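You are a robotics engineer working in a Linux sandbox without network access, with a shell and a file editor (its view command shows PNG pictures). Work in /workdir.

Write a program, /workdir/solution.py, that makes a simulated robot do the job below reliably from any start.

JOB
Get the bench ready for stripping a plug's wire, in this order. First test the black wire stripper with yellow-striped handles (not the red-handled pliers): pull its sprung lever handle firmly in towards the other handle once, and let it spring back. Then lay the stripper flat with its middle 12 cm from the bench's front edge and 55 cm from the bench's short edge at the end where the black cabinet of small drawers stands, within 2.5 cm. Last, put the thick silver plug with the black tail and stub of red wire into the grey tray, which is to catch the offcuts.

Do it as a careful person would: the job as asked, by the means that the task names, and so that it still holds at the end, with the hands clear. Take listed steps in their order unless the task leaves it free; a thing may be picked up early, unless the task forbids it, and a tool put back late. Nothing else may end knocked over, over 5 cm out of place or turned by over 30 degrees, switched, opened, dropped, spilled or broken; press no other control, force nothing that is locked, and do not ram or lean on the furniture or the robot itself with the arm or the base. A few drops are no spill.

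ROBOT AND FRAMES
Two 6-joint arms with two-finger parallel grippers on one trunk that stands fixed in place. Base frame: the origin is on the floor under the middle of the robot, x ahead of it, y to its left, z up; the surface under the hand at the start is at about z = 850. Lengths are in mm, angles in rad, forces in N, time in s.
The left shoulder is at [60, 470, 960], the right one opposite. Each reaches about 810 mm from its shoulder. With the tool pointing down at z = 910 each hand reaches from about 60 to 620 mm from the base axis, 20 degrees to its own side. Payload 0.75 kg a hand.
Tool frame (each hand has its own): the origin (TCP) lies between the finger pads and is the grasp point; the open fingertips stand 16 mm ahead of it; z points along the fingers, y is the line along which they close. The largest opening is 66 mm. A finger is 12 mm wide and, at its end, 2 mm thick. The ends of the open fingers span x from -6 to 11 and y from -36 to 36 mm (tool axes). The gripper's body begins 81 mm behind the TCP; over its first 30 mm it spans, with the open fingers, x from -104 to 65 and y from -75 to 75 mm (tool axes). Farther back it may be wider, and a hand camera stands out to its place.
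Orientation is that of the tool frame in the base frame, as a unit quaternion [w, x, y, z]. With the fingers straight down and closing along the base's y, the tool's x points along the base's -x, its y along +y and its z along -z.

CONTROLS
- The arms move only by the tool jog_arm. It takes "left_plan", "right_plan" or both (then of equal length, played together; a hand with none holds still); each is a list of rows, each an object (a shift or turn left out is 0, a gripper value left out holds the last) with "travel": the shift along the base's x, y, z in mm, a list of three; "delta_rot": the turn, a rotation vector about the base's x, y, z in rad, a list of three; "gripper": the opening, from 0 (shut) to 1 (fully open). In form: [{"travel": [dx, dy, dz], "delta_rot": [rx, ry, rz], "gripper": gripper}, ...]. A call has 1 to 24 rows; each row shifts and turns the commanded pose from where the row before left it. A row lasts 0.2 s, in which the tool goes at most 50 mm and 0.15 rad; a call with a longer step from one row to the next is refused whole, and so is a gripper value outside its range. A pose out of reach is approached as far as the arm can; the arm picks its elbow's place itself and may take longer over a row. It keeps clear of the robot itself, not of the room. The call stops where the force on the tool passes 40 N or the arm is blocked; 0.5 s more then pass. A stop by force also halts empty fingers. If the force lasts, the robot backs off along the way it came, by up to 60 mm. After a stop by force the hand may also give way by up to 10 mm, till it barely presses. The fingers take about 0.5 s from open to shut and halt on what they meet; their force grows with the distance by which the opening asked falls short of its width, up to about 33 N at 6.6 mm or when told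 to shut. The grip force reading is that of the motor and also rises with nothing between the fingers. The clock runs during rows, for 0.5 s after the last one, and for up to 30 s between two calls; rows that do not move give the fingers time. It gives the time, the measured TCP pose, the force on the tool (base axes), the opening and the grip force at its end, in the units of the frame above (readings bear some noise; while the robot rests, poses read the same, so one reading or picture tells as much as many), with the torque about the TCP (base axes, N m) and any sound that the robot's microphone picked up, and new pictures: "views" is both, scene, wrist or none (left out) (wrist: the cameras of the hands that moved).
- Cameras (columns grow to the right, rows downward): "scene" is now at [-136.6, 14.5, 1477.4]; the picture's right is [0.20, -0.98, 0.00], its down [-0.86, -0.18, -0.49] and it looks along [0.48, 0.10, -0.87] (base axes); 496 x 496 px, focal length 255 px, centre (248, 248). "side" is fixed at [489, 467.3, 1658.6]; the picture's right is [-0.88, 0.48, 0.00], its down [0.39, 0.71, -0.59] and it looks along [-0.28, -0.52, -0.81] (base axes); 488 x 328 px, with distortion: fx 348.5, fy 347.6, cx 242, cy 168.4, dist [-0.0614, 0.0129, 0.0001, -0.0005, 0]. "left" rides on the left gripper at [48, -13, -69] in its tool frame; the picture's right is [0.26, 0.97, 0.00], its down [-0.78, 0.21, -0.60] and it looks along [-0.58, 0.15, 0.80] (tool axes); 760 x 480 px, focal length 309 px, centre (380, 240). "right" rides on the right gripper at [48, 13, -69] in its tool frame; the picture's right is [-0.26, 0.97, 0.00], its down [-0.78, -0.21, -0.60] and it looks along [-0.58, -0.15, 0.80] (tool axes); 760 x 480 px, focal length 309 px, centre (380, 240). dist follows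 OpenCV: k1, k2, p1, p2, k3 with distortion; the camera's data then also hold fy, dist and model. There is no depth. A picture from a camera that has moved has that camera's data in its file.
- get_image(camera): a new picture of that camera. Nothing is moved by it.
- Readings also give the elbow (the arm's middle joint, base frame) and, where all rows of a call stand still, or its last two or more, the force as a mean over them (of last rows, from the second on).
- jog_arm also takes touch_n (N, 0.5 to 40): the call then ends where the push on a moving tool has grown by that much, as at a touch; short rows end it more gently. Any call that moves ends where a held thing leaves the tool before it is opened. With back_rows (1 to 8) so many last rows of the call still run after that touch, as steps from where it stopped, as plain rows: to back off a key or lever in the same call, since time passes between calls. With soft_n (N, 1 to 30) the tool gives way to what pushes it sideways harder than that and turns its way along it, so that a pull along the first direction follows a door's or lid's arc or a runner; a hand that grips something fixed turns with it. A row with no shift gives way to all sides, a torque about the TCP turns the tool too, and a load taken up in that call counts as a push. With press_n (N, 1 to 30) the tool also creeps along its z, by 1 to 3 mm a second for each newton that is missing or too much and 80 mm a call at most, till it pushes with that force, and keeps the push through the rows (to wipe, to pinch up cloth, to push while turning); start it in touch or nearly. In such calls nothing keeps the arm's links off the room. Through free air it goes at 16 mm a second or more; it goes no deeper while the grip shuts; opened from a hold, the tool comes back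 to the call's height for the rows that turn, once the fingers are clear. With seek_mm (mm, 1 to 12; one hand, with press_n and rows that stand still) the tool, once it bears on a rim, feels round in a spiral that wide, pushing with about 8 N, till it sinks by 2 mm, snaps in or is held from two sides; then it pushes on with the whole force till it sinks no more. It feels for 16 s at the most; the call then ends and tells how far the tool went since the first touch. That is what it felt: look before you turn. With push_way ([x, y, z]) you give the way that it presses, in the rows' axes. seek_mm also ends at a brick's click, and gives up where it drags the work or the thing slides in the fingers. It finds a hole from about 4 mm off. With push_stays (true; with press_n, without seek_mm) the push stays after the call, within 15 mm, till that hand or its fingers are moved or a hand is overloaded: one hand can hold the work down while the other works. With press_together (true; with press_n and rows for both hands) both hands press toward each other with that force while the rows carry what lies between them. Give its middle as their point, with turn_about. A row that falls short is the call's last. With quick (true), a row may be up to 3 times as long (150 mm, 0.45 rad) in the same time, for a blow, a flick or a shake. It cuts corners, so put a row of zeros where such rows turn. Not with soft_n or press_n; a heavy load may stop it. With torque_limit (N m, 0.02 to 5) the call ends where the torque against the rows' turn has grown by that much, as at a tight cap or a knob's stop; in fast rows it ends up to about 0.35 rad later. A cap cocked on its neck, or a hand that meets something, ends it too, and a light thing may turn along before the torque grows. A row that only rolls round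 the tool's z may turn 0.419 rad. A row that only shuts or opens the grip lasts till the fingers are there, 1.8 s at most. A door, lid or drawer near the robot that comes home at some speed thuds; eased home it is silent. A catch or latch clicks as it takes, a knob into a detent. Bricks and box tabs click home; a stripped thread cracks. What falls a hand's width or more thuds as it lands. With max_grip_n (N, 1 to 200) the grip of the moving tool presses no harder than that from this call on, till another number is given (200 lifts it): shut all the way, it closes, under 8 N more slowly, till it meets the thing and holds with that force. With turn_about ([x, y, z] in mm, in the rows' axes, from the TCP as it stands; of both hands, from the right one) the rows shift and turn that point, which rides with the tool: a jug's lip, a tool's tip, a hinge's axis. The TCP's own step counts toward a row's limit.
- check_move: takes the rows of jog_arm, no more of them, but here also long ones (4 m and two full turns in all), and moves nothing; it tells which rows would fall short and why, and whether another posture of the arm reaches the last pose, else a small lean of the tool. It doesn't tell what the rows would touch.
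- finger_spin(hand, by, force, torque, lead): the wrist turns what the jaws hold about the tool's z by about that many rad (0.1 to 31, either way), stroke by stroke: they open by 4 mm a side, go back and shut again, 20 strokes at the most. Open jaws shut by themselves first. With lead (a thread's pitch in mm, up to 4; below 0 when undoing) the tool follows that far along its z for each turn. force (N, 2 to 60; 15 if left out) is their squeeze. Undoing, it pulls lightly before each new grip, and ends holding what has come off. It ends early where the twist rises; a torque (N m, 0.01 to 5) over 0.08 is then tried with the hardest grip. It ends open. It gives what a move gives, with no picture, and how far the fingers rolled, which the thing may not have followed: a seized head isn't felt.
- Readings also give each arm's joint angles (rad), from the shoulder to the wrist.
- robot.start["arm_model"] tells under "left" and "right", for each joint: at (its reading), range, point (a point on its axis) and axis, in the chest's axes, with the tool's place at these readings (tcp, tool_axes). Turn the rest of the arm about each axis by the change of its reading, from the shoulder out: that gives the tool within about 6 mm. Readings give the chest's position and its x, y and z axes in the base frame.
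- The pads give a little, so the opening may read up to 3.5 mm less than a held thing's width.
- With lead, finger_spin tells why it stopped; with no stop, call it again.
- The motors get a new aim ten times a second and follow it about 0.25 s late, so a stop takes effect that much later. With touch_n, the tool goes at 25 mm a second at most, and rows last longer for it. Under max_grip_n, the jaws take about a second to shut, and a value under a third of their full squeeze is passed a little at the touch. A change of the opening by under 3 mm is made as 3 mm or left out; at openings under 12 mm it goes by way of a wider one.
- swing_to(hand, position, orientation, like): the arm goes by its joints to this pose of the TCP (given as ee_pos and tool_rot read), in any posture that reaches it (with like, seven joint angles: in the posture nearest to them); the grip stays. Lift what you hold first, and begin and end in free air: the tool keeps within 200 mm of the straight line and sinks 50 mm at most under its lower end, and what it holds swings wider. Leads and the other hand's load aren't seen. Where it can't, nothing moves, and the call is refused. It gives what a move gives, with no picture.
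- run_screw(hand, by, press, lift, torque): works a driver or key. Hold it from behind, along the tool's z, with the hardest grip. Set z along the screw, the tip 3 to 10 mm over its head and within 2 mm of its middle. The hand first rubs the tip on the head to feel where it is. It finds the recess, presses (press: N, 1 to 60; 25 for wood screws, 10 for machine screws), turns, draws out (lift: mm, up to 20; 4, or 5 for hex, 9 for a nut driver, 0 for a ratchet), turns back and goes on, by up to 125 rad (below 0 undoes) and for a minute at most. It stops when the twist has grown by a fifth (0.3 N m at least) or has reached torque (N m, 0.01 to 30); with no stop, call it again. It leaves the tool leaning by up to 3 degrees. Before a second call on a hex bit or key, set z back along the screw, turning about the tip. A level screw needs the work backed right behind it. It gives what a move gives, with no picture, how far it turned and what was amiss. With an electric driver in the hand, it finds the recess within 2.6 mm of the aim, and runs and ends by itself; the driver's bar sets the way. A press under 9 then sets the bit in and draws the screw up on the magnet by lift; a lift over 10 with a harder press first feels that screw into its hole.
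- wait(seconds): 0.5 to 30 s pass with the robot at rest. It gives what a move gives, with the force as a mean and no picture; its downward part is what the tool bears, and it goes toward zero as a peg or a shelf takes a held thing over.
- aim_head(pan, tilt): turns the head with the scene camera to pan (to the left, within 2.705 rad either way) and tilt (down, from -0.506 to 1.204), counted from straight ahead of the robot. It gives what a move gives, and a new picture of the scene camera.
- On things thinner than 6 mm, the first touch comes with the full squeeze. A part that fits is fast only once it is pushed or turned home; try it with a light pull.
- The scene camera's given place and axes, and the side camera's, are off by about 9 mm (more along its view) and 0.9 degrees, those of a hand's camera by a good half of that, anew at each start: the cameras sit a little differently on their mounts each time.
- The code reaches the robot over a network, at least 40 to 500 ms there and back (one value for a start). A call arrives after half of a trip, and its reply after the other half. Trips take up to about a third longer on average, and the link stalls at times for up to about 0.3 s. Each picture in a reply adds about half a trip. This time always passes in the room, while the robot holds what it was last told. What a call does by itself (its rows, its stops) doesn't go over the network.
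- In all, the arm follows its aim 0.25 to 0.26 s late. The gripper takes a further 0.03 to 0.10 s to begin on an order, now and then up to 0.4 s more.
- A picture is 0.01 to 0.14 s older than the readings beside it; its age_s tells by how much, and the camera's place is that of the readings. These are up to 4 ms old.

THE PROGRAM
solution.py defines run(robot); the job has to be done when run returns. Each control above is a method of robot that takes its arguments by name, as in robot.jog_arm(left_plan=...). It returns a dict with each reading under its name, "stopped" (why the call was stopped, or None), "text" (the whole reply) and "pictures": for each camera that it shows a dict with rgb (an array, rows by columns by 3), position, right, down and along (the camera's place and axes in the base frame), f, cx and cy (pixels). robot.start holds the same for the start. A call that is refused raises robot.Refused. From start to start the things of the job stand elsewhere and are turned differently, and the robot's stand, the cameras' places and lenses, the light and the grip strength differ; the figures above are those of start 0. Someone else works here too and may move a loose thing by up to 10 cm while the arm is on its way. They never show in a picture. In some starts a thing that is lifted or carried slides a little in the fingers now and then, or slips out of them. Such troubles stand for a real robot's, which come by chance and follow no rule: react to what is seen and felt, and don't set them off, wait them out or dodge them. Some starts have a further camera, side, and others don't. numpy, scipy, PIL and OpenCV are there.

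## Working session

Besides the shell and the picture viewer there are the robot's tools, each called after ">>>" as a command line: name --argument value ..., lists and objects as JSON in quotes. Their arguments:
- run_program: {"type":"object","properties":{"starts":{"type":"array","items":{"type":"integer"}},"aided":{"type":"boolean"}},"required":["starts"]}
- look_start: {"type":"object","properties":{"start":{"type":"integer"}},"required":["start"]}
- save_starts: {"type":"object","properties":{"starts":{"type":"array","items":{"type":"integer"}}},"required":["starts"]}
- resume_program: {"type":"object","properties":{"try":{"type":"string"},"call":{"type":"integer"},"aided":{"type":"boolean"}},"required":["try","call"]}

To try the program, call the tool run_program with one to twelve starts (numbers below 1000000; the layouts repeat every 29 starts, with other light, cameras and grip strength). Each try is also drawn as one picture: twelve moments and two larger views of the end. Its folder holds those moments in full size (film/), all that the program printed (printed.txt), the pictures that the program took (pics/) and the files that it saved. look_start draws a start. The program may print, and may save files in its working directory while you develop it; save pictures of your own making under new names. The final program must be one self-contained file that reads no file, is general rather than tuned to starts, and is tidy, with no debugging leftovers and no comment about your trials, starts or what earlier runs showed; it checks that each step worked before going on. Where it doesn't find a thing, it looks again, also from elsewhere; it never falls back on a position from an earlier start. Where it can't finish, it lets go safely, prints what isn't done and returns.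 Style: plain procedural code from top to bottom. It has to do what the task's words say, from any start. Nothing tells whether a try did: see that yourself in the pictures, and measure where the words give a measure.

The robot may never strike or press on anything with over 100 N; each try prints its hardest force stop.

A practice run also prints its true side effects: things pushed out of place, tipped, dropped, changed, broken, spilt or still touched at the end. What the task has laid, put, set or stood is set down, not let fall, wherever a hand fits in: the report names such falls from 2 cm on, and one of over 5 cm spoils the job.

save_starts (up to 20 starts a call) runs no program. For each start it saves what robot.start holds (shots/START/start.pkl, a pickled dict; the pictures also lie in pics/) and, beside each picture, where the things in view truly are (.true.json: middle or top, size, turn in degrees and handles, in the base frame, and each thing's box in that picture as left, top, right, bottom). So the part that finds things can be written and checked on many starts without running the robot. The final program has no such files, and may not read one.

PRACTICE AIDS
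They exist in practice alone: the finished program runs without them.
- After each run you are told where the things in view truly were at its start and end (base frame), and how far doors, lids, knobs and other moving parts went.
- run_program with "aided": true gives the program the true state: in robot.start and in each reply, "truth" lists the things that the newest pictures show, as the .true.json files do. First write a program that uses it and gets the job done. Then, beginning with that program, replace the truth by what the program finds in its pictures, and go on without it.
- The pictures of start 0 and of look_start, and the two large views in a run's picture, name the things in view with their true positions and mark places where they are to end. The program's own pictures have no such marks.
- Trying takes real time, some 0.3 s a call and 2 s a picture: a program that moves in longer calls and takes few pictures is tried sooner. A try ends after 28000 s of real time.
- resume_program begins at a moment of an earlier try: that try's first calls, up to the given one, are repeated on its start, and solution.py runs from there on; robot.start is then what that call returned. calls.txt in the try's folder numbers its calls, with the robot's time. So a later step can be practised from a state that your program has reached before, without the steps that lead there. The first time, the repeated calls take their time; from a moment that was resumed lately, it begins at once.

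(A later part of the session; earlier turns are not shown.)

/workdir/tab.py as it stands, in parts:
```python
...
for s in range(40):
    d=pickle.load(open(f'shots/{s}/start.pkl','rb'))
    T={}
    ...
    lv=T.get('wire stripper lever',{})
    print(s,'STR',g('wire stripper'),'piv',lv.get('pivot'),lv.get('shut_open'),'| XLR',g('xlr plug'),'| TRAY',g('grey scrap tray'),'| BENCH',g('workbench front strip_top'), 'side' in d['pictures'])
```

View /workdir/m_scene0.png

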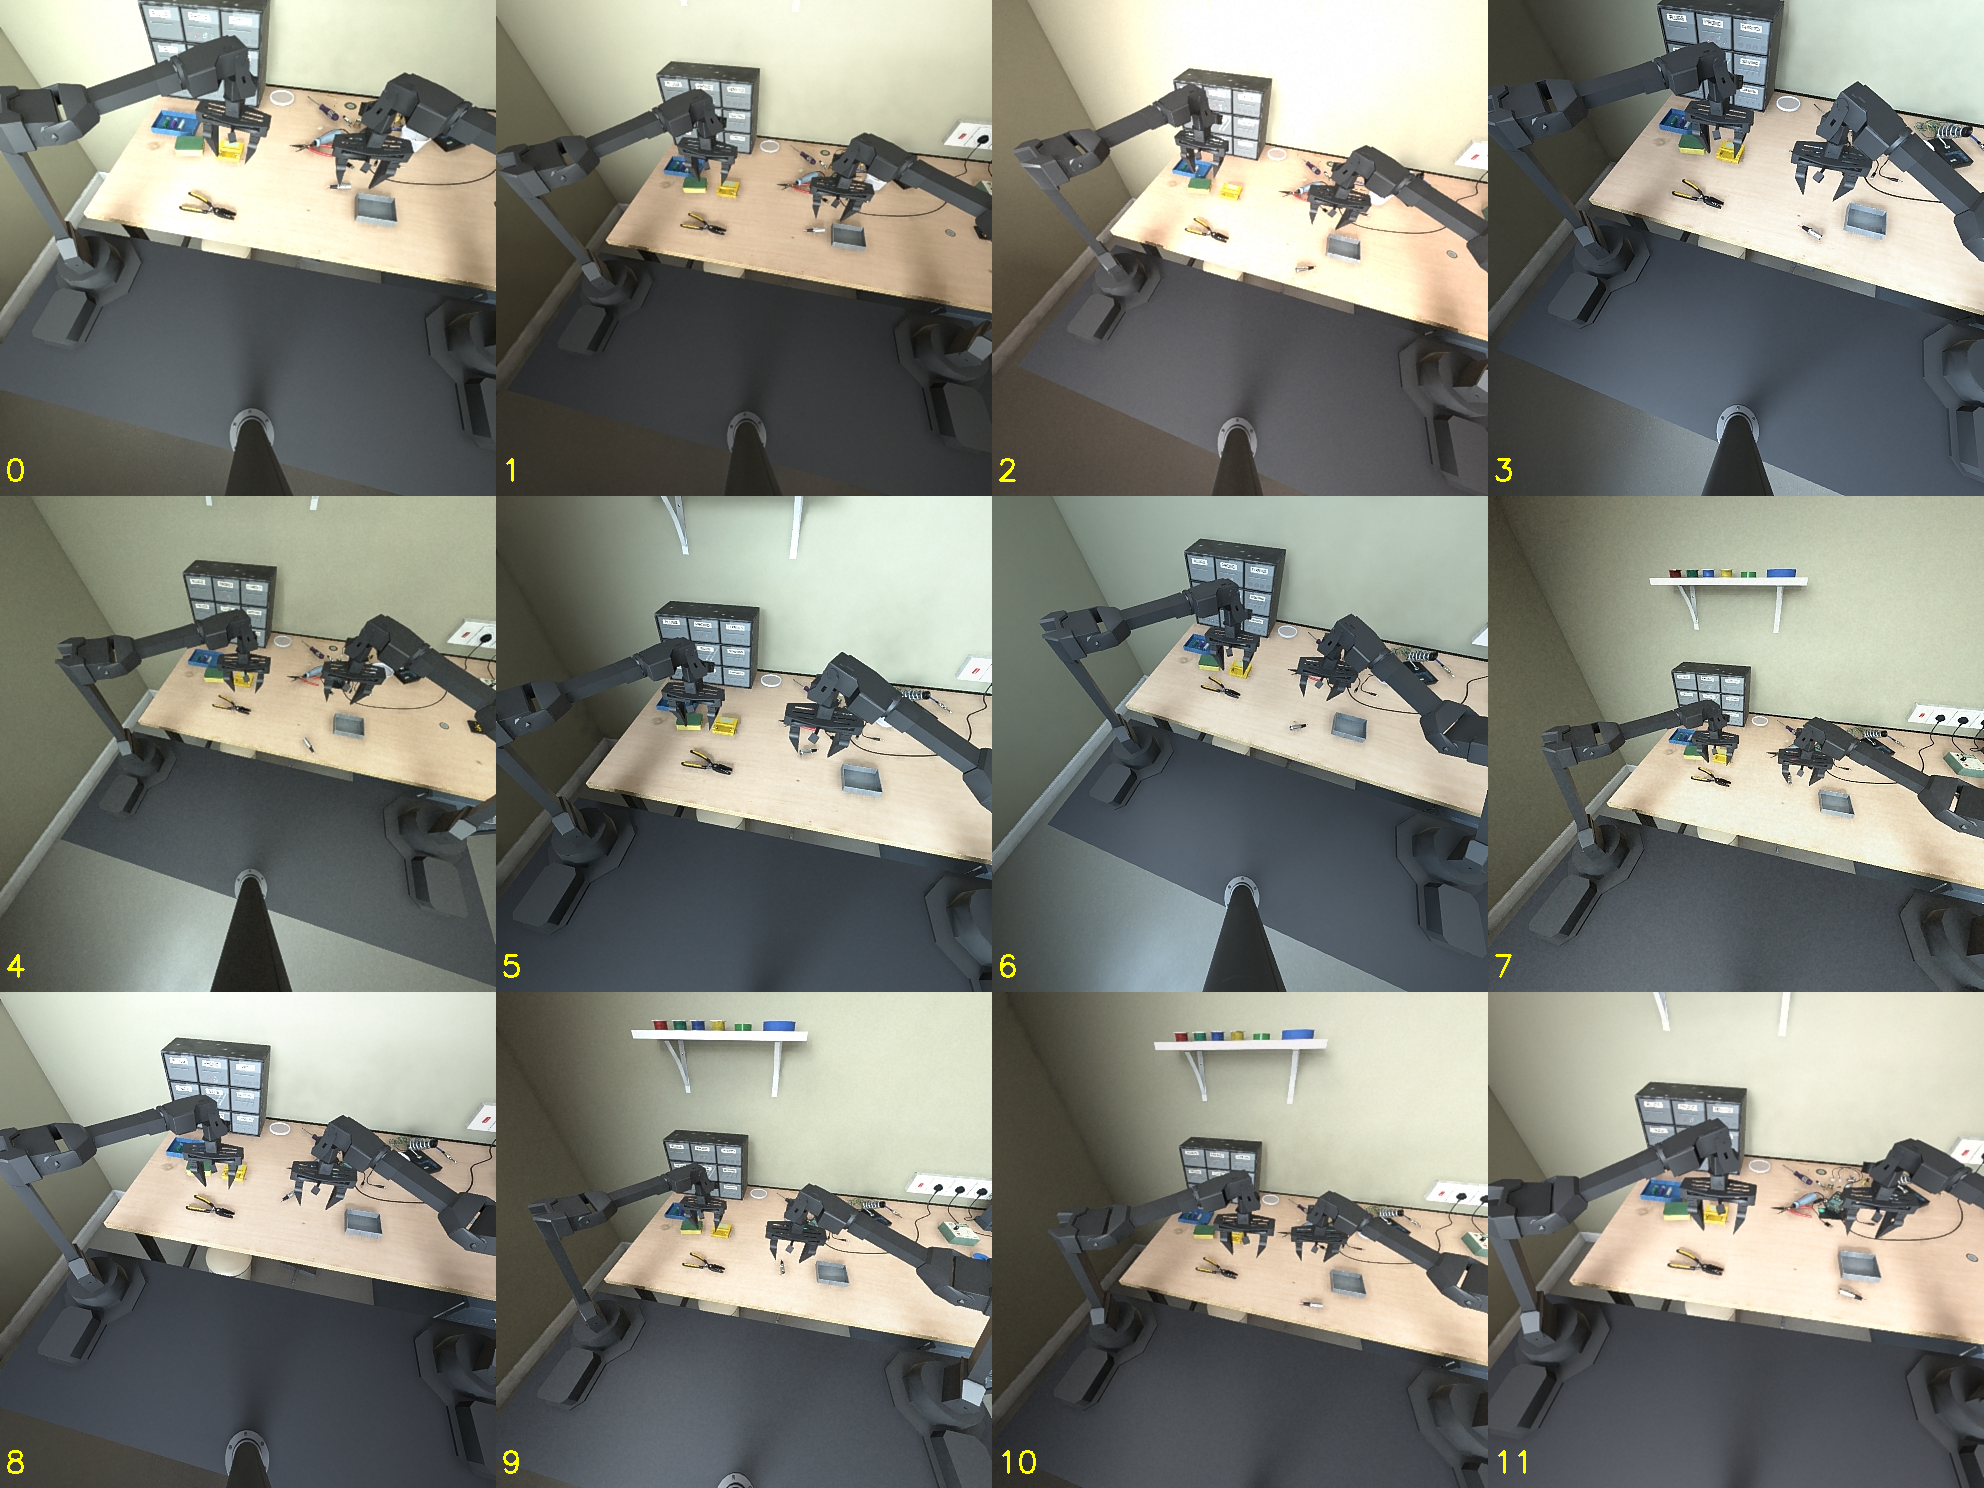

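View /workdir/m_scene1.png

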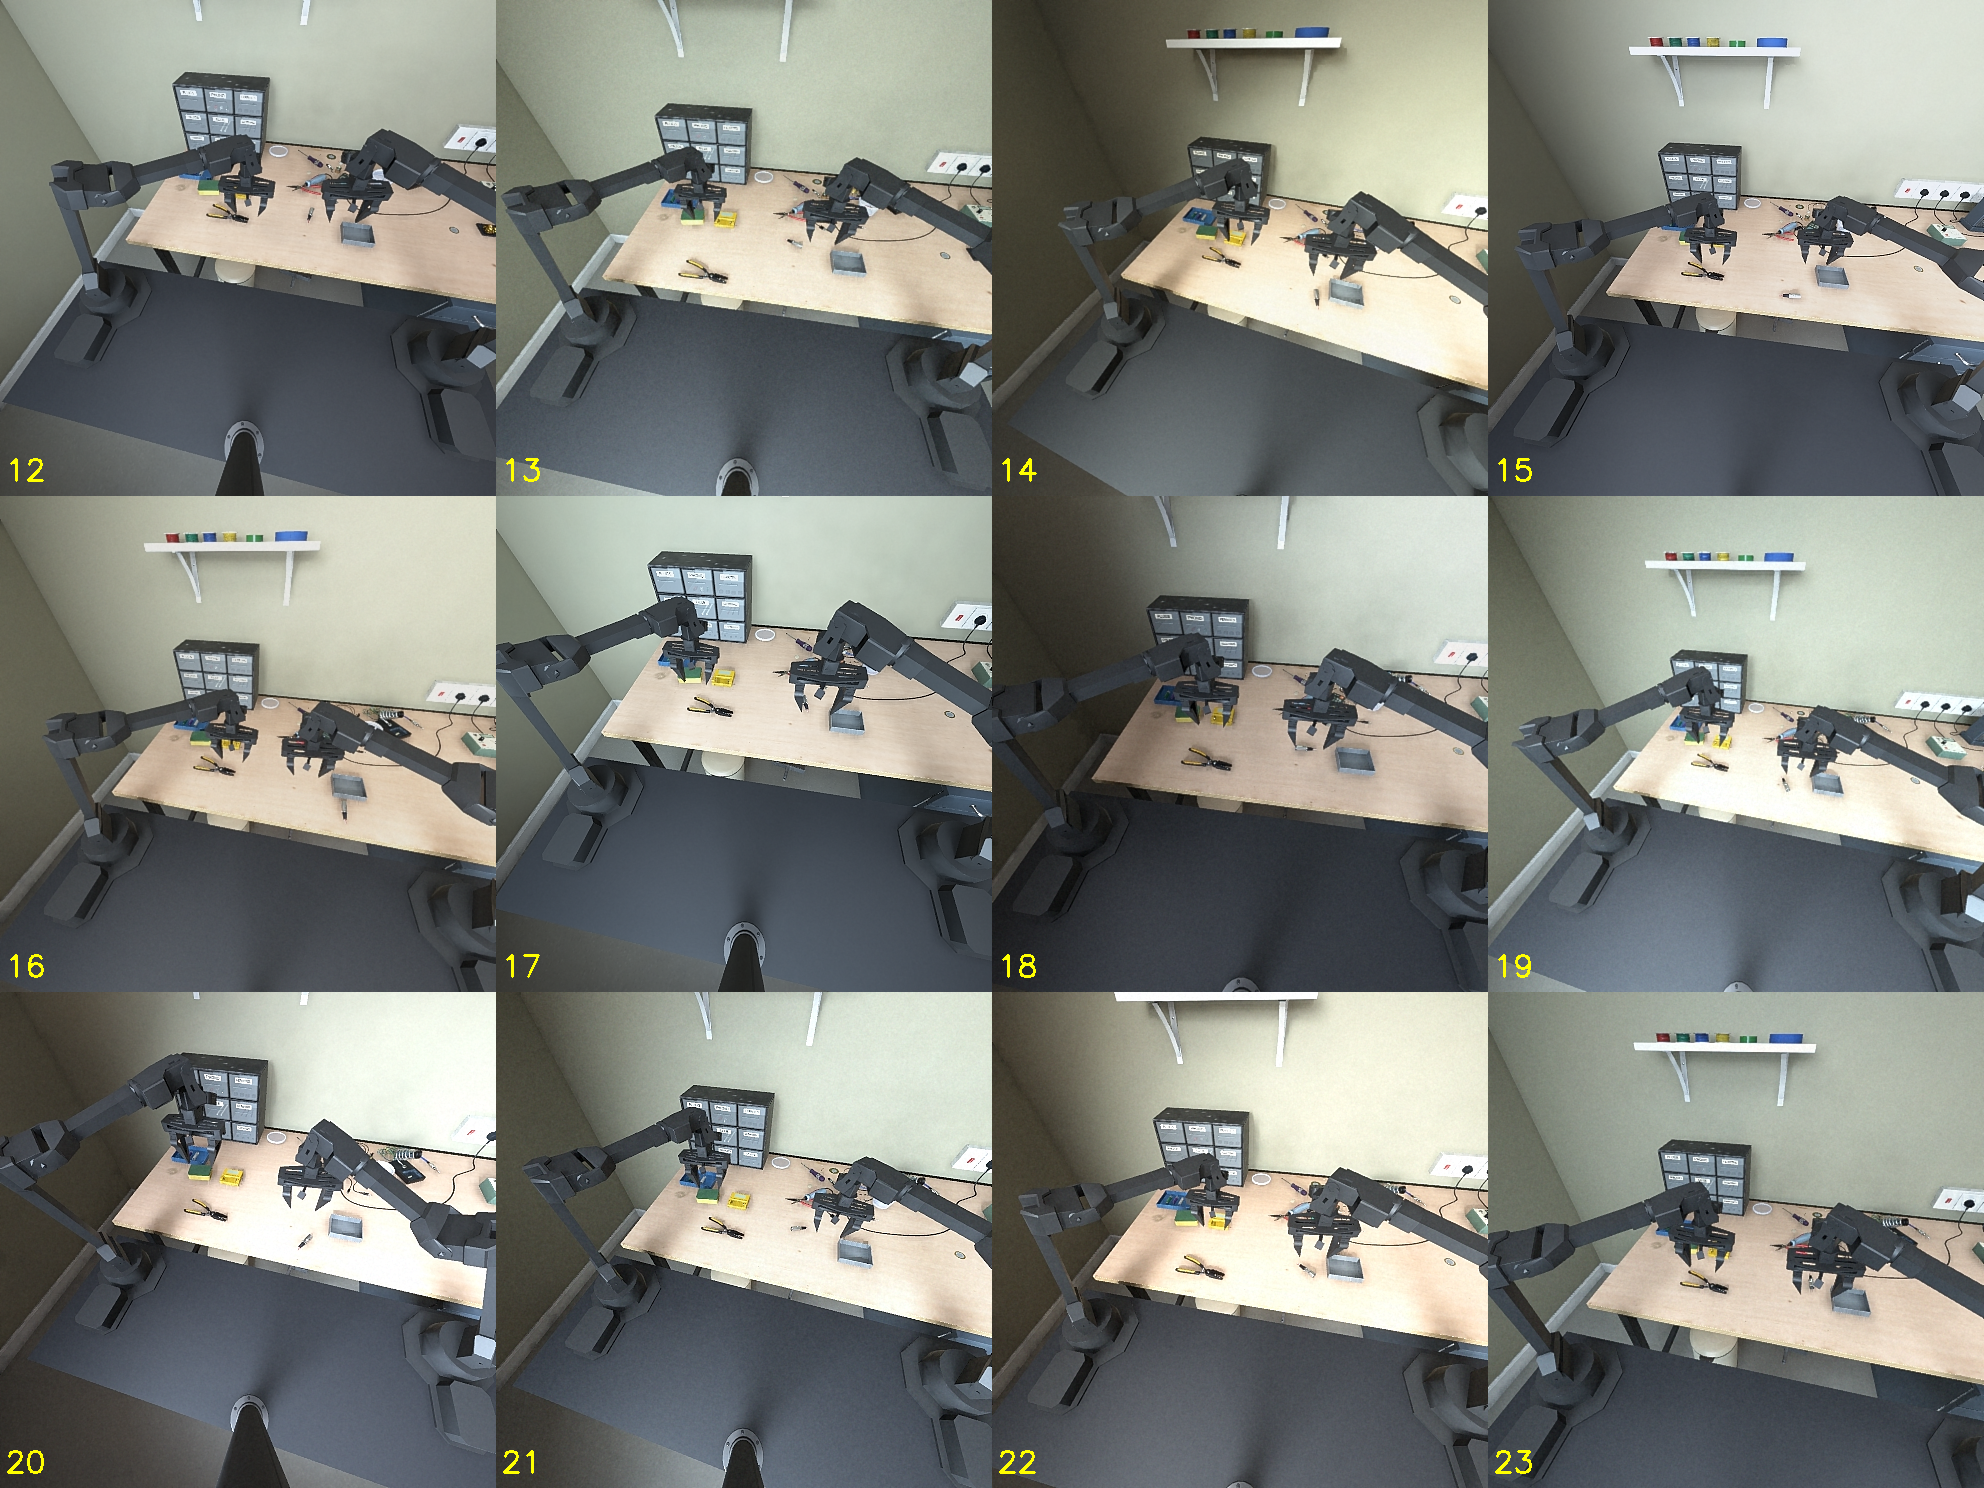

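```bash
cd /workdir; python3 - <<'E'
import cv2, numpy as np
for c in ['left','right']:
    ims=[]
    for s in range(0,12):
        im=cv2.imread(f'/workdir/shots/{s}/pics/000_{c}.png')
        im=cv2.resize(im,(633,400))
        cv2.putText(im,str(s),(5,380),0,1,(0,255,255),2)
        ims.append(im)
    M=np.vstack([np.hstack(ims[i*3:i*3+3]) for i in range(4)])
    cv2.imwrite(f'/workdir/m_{c}.png',M)
import pickle
for s in range(40):
    d=pickle.load(open(f'shots/{s}/start.pkl','rb'))
    p=d['pictures']
    print(s,d['left_ee_pos'],d['right_ee_pos'],d['head pan, tilt'],d['chest position'],p['scene']['position'],p['scene']['f'],p['scene']['rgb'].shape,p['left']['f'],p['right']['f'],p['left']['rgb'].shape, [k for k in p['left'] if k not in p['scene']], list(p['scene'].keys())[7:])
E
```

```text
0 [322.7, 146.6, 1055.3] [328.3, -132.2, 1026.4] [0.202, 1.063] [0.1, 0.0, 960.1] [-136.6   14.5 1477.4] 255.3 (496, 496, 3) 308.8 308.8 (480, 760, 3) [] ['age_s', 'rgb']
1 [355.8, 220.6, 1074.4] [330.2, -127.1, 1025.8] [0.195, 0.977] [0.0, 0.0, 959.9] [-130.3   15.2 1483.9] 217.2 (496, 496, 3) 308.8 308.8 (480, 760, 3) [] ['age_s', 'rgb']
2 [391.8, 302.1, 1076.2] [341.9, -91.8, 1025.8] [0.291, 0.929] [-0.1, -0.1, 960.1] [-128.8   23.4 1487.7] 212.6 (496, 496, 3) 308.8 308.8 (480, 760, 3) [] ['age_s', 'rgb']
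3 [350.4, 229.3, 1052.6] [288.9, -24.5, 1048.7] [0.318, 1.052] [-0.1, 0.0, 960.0] [-138.    22.7 1478.1] 253.9 (496, 496, 3) 308.8 308.8 (480, 760, 3) [] ['age_s', 'rgb']
4 [317.9, 156.5, 1051.0] [327.1, -135.9, 1061.8] [0.257, 1.047] [0.0, 0.1, 959.9] [-136.2   18.6 1478.5] 188.9 (496, 496, 3) 308.8 308.8 (480, 760, 3) [] ['age_s', 'rgb']
5 [343.9, 237.7, 1066.0] [282.9, -66.1, 1093.9] [0.199, 0.805] [0.1, 0.1, 960.1] [-119.5   17.7 1498.3] 248.7 (496, 496, 3) 308.8 308.8 (480, 760, 3) [] ['age_s', 'rgb']
6 [351.9, 226.3, 1050.5] [351.3, -41.9, 1024.1] [0.339, 1.044] [-0.1, 0.1, 960.1] [-137.8   24.4 1478.7] 204.2 (496, 496, 3) 308.8 308.8 (480, 760, 3) [] ['age_s', 'rgb']
7 [370.5, 194.9, 1025.8] [342.9, -88.0, 1024.8] [0.213, 0.691] [0.1, -0.0, 959.9] [-114.    20.  1508.8] 198.0 (496, 496, 3) 308.8 308.8 (480, 760, 3) [] ['age_s', 'rgb']
8 [360.9, 211.4, 1026.5] [348.9, -60.4, 1024.1] [0.197, 0.956] [0.1, -0.0, 960.0] [-128.9   15.6 1485.4] 242.7 (496, 496, 3) 308.8 308.8 (480, 760, 3) [] ['age_s', 'rgb']
9 [398.8, 229.1, 1026.7] [282.7, -65.3, 1064.1] [0.18, 0.791] [-0.0, -0.1, 960.0] [-118.4   16.2 1499.6] 203.3 (496, 496, 3) 308.8 308.8 (480, 760, 3) [] ['age_s', 'rgb']
10 [267.2, 113.5, 1093.9] [344.1, -83.4, 1024.9] [0.236, 0.747] [-0.1, -0.1, 960.1] [-117.1   21.5 1503.5] 201.2 (496, 496, 3) 308.8 308.8 (480, 760, 3) [] ['age_s', 'rgb']
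11 [273.7, 95.6, 1094.6] [349.5, -230.7, 1060.8] [0.155, 0.836] [0.1, -0.1, 960.1] [-120.7   13.6 1495.5] 256.9 (496, 496, 3) 308.8 308.8 (480, 760, 3) [] ['age_s', 'rgb']
12 [337.9, 106.0, 1024.8] [312.0, -167.1, 1069.6] [0.178, 0.939] [0.1, -0.1, 960.1] [-127.3   14.4 1486.9] 212.1 (496, 496, 3) 308.8 308.8 (480, 760, 3) [] ['age_s', 'rgb']
13 [391.4, 209.1, 1026.2] [318.4, -155.4, 1064.1] [0.131, 0.866] [-0.1, 0.1, 959.8] [-122.1   11.2 1492.9] 221.4 (496, 496, 3) 308.8 308.8 (480, 760, 3) [] ['age_s', 'rgb']
14 [311.0, 170.2, 1101.8] [279.5, -76.4, 1083.5] [0.316, 0.778] [0.1, 0.0, 960.0] [-120.7   28.2 1500.7] 201.8 (496, 496, 3) 308.8 308.8 (480, 760, 3) [] ['age_s', 'rgb']
15 [327.2, 136.2, 1026.4] [373.1, -189.7, 1026.0] [0.126, 0.75] [-0.1, -0.1, 960.1] [-115.5   11.6 1503.2] 205.9 (496, 496, 3) 308.8 308.8 (480, 760, 3) [] ['age_s', 'rgb']
16 [320.5, 150.5, 1026.7] [280.3, -73.8, 1048.5] [0.194, 0.757] [-0.0, -0.0, 959.8] [-116.9   17.8 1502.5] 212.0 (496, 496, 3) 308.8 308.8 (480, 760, 3) [] ['age_s', 'rgb']
17 [397.9, 251.8, 1026.5] [276.0, -89.0, 1090.0] [0.182, 0.979] [0.0, -0.1, 960.0] [-130.2   14.1 1483.6] 224.7 (496, 496, 3) 308.8 308.8 (480, 760, 3) [] ['age_s', 'rgb']
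18 [317.5, 157.7, 1070.8] [273.0, -97.5, 1071.5] [0.143, 0.86] [-0.1, -0.0, 960.0] [-121.9   12.3 1493.4] 230.0 (496, 496, 3) 308.8 308.8 (480, 760, 3) [] ['age_s', 'rgb']
19 [297.1, 193.1, 1113.9] [274.5, -92.0, 1059.7] [0.209, 0.747] [-0.0, -0.0, 959.9] [-116.7   19.3 1503.5] 186.6 (496, 496, 3) 308.8 308.8 (480, 760, 3) [] ['age_s', 'rgb']
20 [314.2, 275.9, 1123.2] [288.8, -22.5, 1052.5] [0.26, 0.983] [-0.1, -0.0, 960.1] [-131.8   20.  1483.3] 215.2 (496, 496, 3) 308.8 308.8 (480, 760, 3) [] ['age_s', 'rgb']
21 [394.8, 281.0, 1062.8] [334.4, -116.2, 1025.5] [0.255, 0.897] [0.1, -0.1, 959.9] [-126.1   21.1 1490.3] 213.5 (496, 496, 3) 308.8 308.8 (480, 760, 3) [] ['age_s', 'rgb']
22 [373.3, 188.9, 1025.7] [271.4, -102.4, 1070.9] [0.19, 0.822] [0.1, 0.1, 960.1] [-120.3   16.7 1496.8] 226.2 (496, 496, 3) 308.8 308.8 (480, 760, 3) [] ['age_s', 'rgb']
23 [301.2, 187.1, 1086.5] [274.4, -92.1, 1087.9] [0.182, 0.672] [0.0, 0.1, 960.0] [-112.6   17.4 1510.6] 242.9 (496, 496, 3) 308.8 308.8 (480, 760, 3) [] ['age_s', 'rgb']
24 [284.2, 212.2, 1150.2] [286.7, -42.7, 1075.5] [0.223, 0.663] [0.0, 0.0, 960.0] [-112.9   21.4 1511.5] 200.1 (496, 496, 3) 308.8 308.8 (480, 760, 3) [] ['age_s', 'rgb']
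25 [267.7, 112.7, 1092.3] [261.5, -125.3, 1075.4] [0.159, 0.82] [0.1, -0.1, 960.0] [-119.7   13.9 1496.8] 253.3 (496, 496, 3) 308.8 308.8 (480, 760, 3) [] ['age_s', 'rgb']
26 [322.7, 146.9, 1025.7] [343.8, -84.5, 1024.7] [0.129, 0.853] [0.1, -0.0, 960.0] [-121.3   11.1 1493.9] 193.3 (496, 496, 3) 308.8 308.8 (480, 760, 3) [] ['age_s', 'rgb']
27 [311.4, 280.2, 1113.1] [351.1, -43.1, 1023.9] [0.272, 1.028] [0.0, 0.1, 959.9] [-135.3   20.1 1479.9] 201.9 (496, 496, 3) 308.8 308.8 (480, 760, 3) [] ['age_s', 'rgb']
28 [266.6, 115.3, 1092.8] [320.9, -149.6, 1026.0] [0.155, 1.009] [0.1, 0.1, 959.8] [-132.1   11.8 1481.3] 222.6 (496, 496, 3) 308.8 308.8 (480, 760, 3) [] ['age_s', 'rgb']
29 [323.1, 145.5, 1026.2] [264.9, -118.3, 1078.8] [0.236, 1.051] [0.1, -0.0, 959.8] [-136.2   17.  1478.2] 227.2 (496, 496, 3) 308.8 308.8 (480, 760, 3) [] ['age_s', 'rgb']
30 [408.2, 256.0, 1026.6] [279.9, -75.9, 1080.5] [0.208, 0.934] [0.1, -0.1, 959.9] [-127.5   16.8 1487.3] 255.3 (496, 496, 3) 308.8 308.8 (480, 760, 3) [] ['age_s', 'rgb']
31 [300.6, 188.4, 1119.2] [343.0, -88.1, 1025.2] [0.239, 0.991] [0.2, -0.1, 960.1] [-132.    18.4 1482.7] 198.9 (496, 496, 3) 308.8 308.8 (480, 760, 3) [] ['age_s', 'rgb']
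32 [297.3, 193.6, 1093.5] [351.1, -46.0, 1024.2] [0.288, 0.895] [0.0, 0.1, 959.8] [-126.7   23.9 1490.3] 224.8 (496, 496, 3) 308.8 308.8 (480, 760, 3) [] ['age_s', 'rgb']
33 [263.4, 122.3, 1099.8] [277.2, -85.1, 1062.0] [0.187, 1.035] [0.0, 0.0, 960.0] [-133.    14.  1477.1] 201.8 (496, 496, 3) 308.8 308.8 (480, 760, 3) [] ['age_s', 'rgb']
34 [372.6, 188.9, 1025.6] [276.9, -87.2, 1086.2] [0.225, 0.73] [0.1, 0.0, 960.1] [-116.1   20.9 1505.1] 233.9 (496, 496, 3) 308.8 308.8 (480, 760, 3) [] ['age_s', 'rgb']
35 [343.0, 239.6, 1093.6] [351.4, -41.2, 1024.1] [0.295, 0.689] [0.0, 0.0, 960.1] [-115.9   27.8 1508.9] 215.3 (496, 496, 3) 308.8 308.8 (480, 760, 3) [] ['age_s', 'rgb']
36 [316.9, 158.5, 1026.1] [332.6, -121.3, 1050.8] [0.232, 0.857] [0.0, -0.2, 960.0] [-123.1   19.9 1493.7] 202.5 (496, 496, 3) 308.8 308.8 (480, 760, 3) [] ['age_s', 'rgb']
37 [302.3, 185.5, 1083.5] [280.3, -75.7, 1078.7] [0.237, 0.92] [0.1, -0.0, 959.9] [-127.1   19.3 1488.4] 188.9 (496, 496, 3) 308.8 308.8 (480, 760, 3) [] ['age_s', 'rgb']
38 [301.3, 186.5, 1125.0] [279.6, -77.3, 1096.6] [0.19, 0.674] [0.0, 0.0, 960.0] [-112.8   18.2 1510.4] 215.6 (496, 496, 3) 308.8 308.8 (480, 760, 3) [] ['age_s', 'rgb']
39 [312.2, 167.2, 1085.3] [341.9, -91.8, 1024.8] [0.236, 0.855] [-0.1, 0.0, 960.3] [-123.1   20.2 1493.7] 245.8 (496, 496, 3) 308.8 308.8 (480, 760, 3) [] ['age_s', 'rgb']
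```

View /workdir/m_left.png

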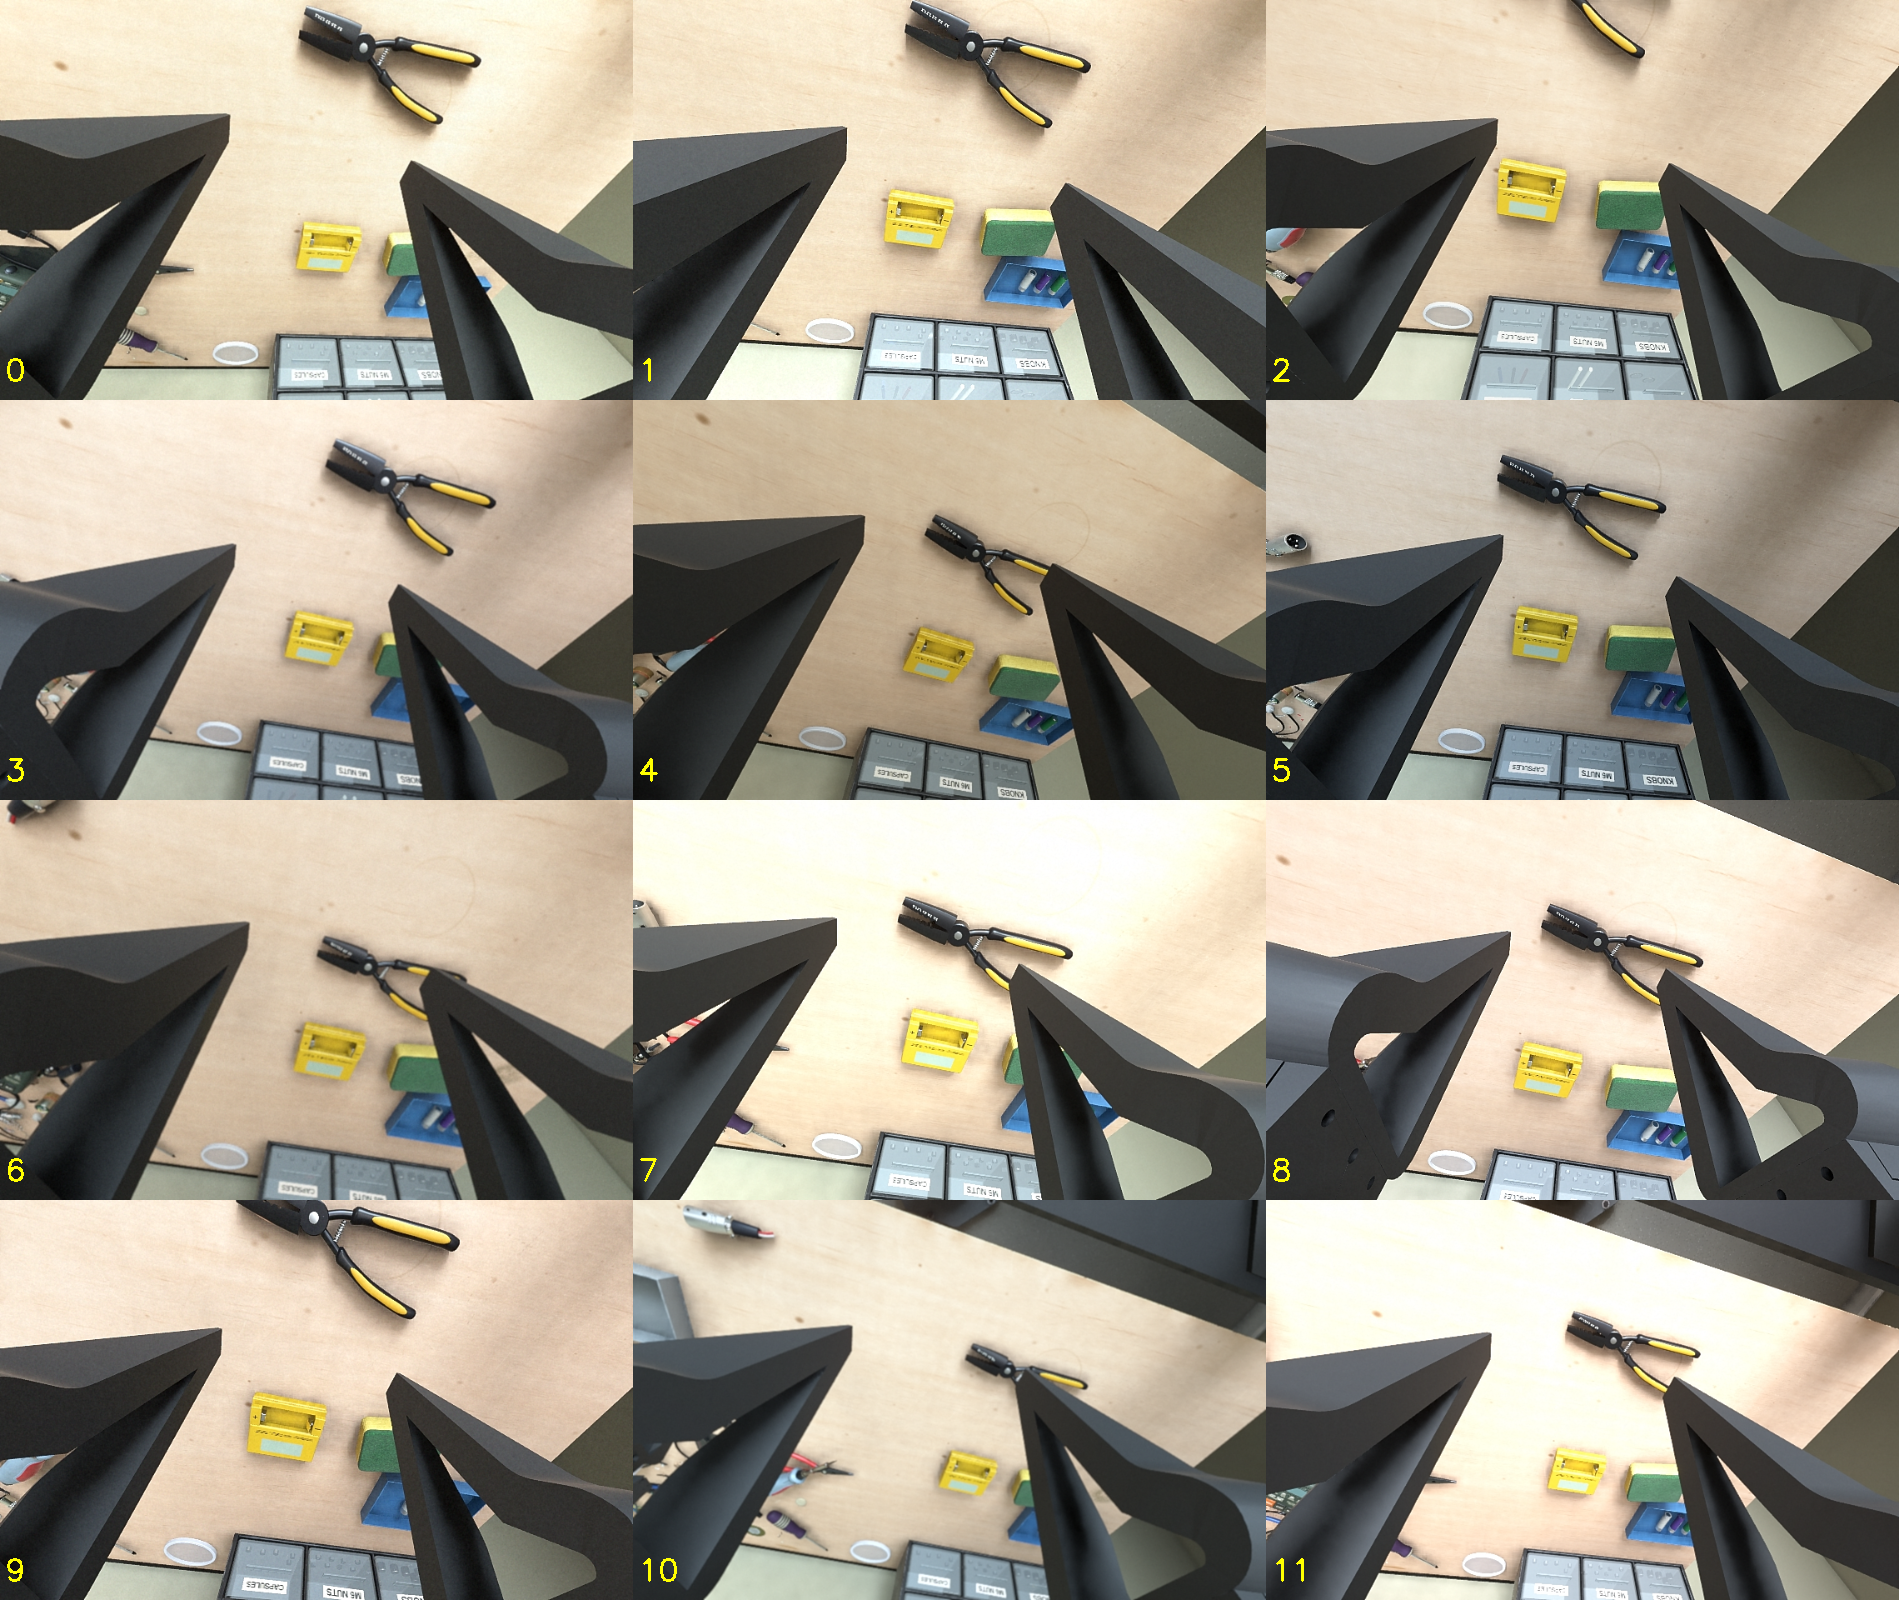

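>>> look_start --start 8

```text
clock: 0.0
left_ee_pos: [360.9, 211.4, 1026.5]
left_tool_rot: [-0.003, 0.001, 1.0, 0.004]
left_force: [-0.3, 0.1, -0.8]
left_ft_torque: [0.06, 0.02, -0.04]
left_opening: 66.0
left_grasp_force: 0.0
left_joint angles: [0.71, 0.138, 0.0, 1.51, 0.0, 1.506, 0.707]
left_elbow: [135.9, 405.0, 1249.2]
right_ee_pos: [348.9, -60.4, 1024.1]
right_tool_rot: [-0.004, -0.001, 1.0, -0.006]
right_force: [-0.4, 0.1, -0.2]
right_ft_torque: [0.05, -0.07, 0.0]
right_opening: 66.0
right_grasp_force: 0.1
right_joint angles: [0.956, 0.546, 0.0, 0.895, 0.0, 1.716, 0.955]
right_elbow: [179.0, -300.8, 1185.0]
chest position: [0.1, -0.0, 960.0]
chest axes: [[1.0, -0.0002, 0.0], [0.0002, 1.0, 0.0], [0.0, 0.0, 1.0]]
head pan, tilt: [0.197, 0.956]
pictures: runs/003_start8/pics/000_scene.png, runs/003_start8/pics/000_right.png, runs/003_start8/pics/000_left.png, runs/003_start8/pics/000_side.png
```

```bash
cd /workdir; cat > common.py <<'E'
import pickle, json, glob, numpy as np, cv2
from scipy.spatial.transform import Rotation as Rot
def R_of(q): return Rot.from_quat([q[1],q[2],q[3],q[0]]).as_matrix()
def load(s):
    d=pickle.load(open(f'/workdir/shots/{s}/start.pkl','rb'))
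    T={}
    for f in glob.glob(f'/workdir/shots/{s}/pics/*.true.json'):
        for t in json.load(open(f))['things']:
            T[t['name']+('_top' if 'top' in t else '')]=t
    return d,T
def proj(p,X):
    X=np.atleast_2d(np.array(X,float))-np.array(p['position'])
    z=X@np.array(p['along'])
    return np.stack([p['cx']+p['f']*(X@np.array(p['right']))/z,p['cy']+p['f']*(X@np.array(p['down']))/z],-1)
def ortho(p,x0,x1,y0,y1,z=850,res=1.0):
    xs=np.arange(x1,x0,-res); ys=np.arange(y1,y0,-res)
    Y,X=np.meshgrid(ys,xs)
    P=np.stack([X,Y,np.full_like(X,z)],-1).reshape(-1,3)
    uv=proj(p,P).reshape(X.shape+(2,)).astype(np.float32)
    return cv2.remap(p['rgb'],uv[...,0]-0.5,uv[...,1]-0.5,cv2.INTER_CUBIC)
E
python3 - <<'E'
from common import *
np.set_printoptions(precision=2,suppress=True,linewidth=200)
for s in range(20):
    d,T=load(s)
    o=[]
    for h in ['left','right']:
        R=R_of(d[h+'_tool_rot']); p=d['pictures'][h]
        o+= [R.T@(p['position']-d[h+'_ee_pos']),R.T@p['along'],R.T@p['right']]
    print(s,*o)
E
```

```text
0 [ 47.82 -11.31 -68.14] [-0.58  0.15  0.8 ] [ 0.26  0.97 -0.  ] [ 47.49  13.24 -69.42] [-0.58 -0.15  0.8 ] [-0.26  0.97  0.  ]
1 [ 47.82 -13.74 -68.73] [-0.58  0.15  0.8 ] [0.26 0.97 0.  ] [ 48.13  12.3  -69.24] [-0.58 -0.15  0.8 ] [-0.26  0.97  0.  ]
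2 [ 48.29 -11.39 -68.38] [-0.58  0.15  0.8 ] [0.26 0.97 0.  ] [ 47.51  13.51 -69.05] [-0.58 -0.15  0.8 ] [-0.26  0.97  0.  ]
3 [ 48.35 -13.45 -68.73] [-0.58  0.15  0.8 ] [0.26 0.97 0.  ] [ 47.89  12.26 -69.27] [-0.58 -0.15  0.8 ] [-0.26  0.97  0.  ]
4 [ 47.39 -11.64 -68.71] [-0.57  0.15  0.8 ] [ 0.26  0.97 -0.  ] [ 47.59  13.   -69.45] [-0.57 -0.15  0.8 ] [-0.26  0.97  0.  ]
5 [ 46.46 -13.28 -68.62] [-0.58  0.15  0.8 ] [0.26 0.97 0.  ] [ 47.42  12.04 -69.42] [-0.58 -0.15  0.8 ] [-0.25  0.97  0.  ]
6 [ 48.76 -13.35 -68.52] [-0.58  0.15  0.8 ] [0.26 0.97 0.  ] [ 47.99  12.46 -69.57] [-0.57 -0.15  0.8 ] [-0.26  0.97  0.  ]
7 [ 46.83 -11.84 -68.52] [-0.58  0.15  0.8 ] [ 0.26  0.97 -0.  ] [ 47.26  13.   -69.46] [-0.58 -0.15  0.8 ] [-0.26  0.97  0.  ]
8 [ 46.29 -11.65 -68.22] [-0.58  0.15  0.8 ] [0.26 0.97 0.  ] [ 47.03  12.96 -69.39] [-0.58 -0.15  0.8 ] [-0.26  0.97  0.  ]
9 [ 47.05 -11.99 -68.5 ] [-0.58  0.15  0.8 ] [0.26 0.97 0.  ] [ 47.29  12.8  -69.65] [-0.58 -0.15  0.8 ] [-0.25  0.97  0.  ]
10 [ 48.25 -13.65 -68.43] [-0.58  0.16  0.8 ] [ 0.26  0.97 -0.  ] [ 48.36  12.4  -69.64] [-0.58 -0.15  0.8 ] [-0.25  0.97  0.  ]
11 [ 49.32 -12.41 -68.23] [-0.58  0.15  0.8 ] [0.26 0.97 0.  ] [ 48.56  13.54 -69.32] [-0.58 -0.15  0.8 ] [-0.26  0.97 -0.  ]
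12 [ 48.03 -11.86 -69.16] [-0.58  0.15  0.8 ] [ 0.26  0.97 -0.  ] [ 47.55  13.48 -69.2 ] [-0.58 -0.15  0.8 ] [-0.26  0.97  0.  ]
13 [ 46.75 -13.79 -68.51] [-0.58  0.15  0.8 ] [ 0.25  0.97 -0.  ] [ 47.62  11.94 -69.61] [-0.58 -0.15  0.8 ] [-0.26  0.97 -0.  ]
14 [ 48.38 -13.91 -68.25] [-0.58  0.15  0.8 ] [ 0.26  0.97 -0.  ] [ 48.55  12.41 -69.24] [-0.58 -0.15  0.8 ] [-0.26  0.97  0.  ]
15 [ 49.12 -12.05 -68.51] [-0.58  0.15  0.8 ] [ 0.26  0.97 -0.  ] [ 48.12  13.12 -69.47] [-0.58 -0.15  0.8 ] [-0.26  0.97  0.  ]
16 [ 48.88 -13.59 -68.19] [-0.58  0.15  0.8 ] [ 0.26  0.97 -0.  ] [ 48.73  12.86 -69.37] [-0.58 -0.15  0.8 ] [-0.26  0.97  0.  ]
17 [ 48.33 -11.75 -68.71] [-0.58  0.15  0.8 ] [0.26 0.97 0.  ] [ 47.55  13.4  -69.35] [-0.57 -0.15  0.8 ] [-0.26  0.97  0.  ]
18 [ 49.09 -12.45 -68.31] [-0.58  0.15  0.8 ] [ 0.26  0.97 -0.  ] [ 48.09  13.1  -69.55] [-0.58 -0.15  0.8 ] [-0.26  0.97 -0.  ]
19 [ 47.22 -13.68 -68.41] [-0.58  0.15  0.8 ] [ 0.26  0.97 -0.  ] [ 48.02  12.1  -69.44] [-0.58 -0.15  0.8 ] [-0.26  0.97  0.  ]
```

View /workdir/runs/003_start8/pics/000_left.png

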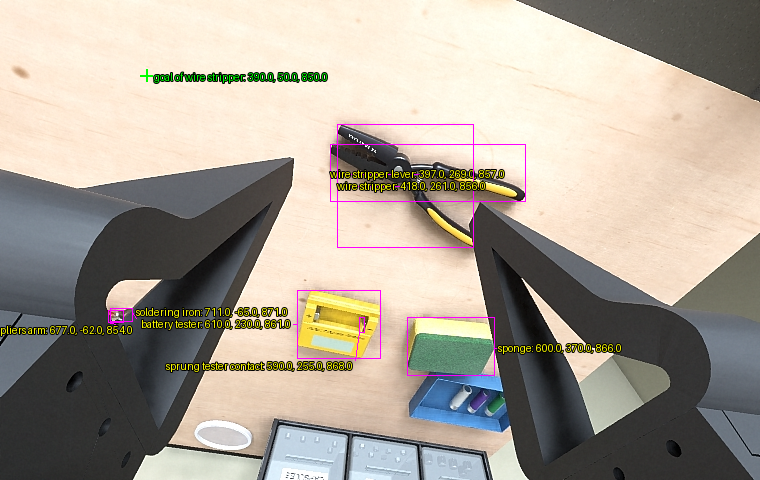

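```bash
cd /workdir; python3 - <<'E'
from common import *
rows=[]
for s in [0,1,3,8]:
    d,T=load(s)
    ims=[]
    for c in ['scene','left','right']:
        im=ortho(d['pictures'][c],150,750,-400,700,850,1.7)[...,::-1].copy()
        def px(x,y): return (int((700-y)/1.7),int((750-x)/1.7))
        b=T['workbench front strip_top']['top']
        cv2.line(im,px(b[0]-140,700),px(b[0]-140,-400),(0,0,255),1)
        cv2.line(im,px(150,b[1]+900),px(750,b[1]+900),(0,0,255),1)
        cv2.drawMarker(im,px(*T['wire stripper lever']['pivot'][:2]),(0,255,0),0,8)
        for n in ['xlr plug','grey scrap tray','battery tester']:
            if n in T: cv2.drawMarker(im,px(*T[n]['centre'][:2]),(0,255,0),0,8)
        ims.append(im)
    rows.append(np.hstack(ims))
cv2.imwrite('o.png',np.vstack(rows))
E
```

```text
(no output)
```

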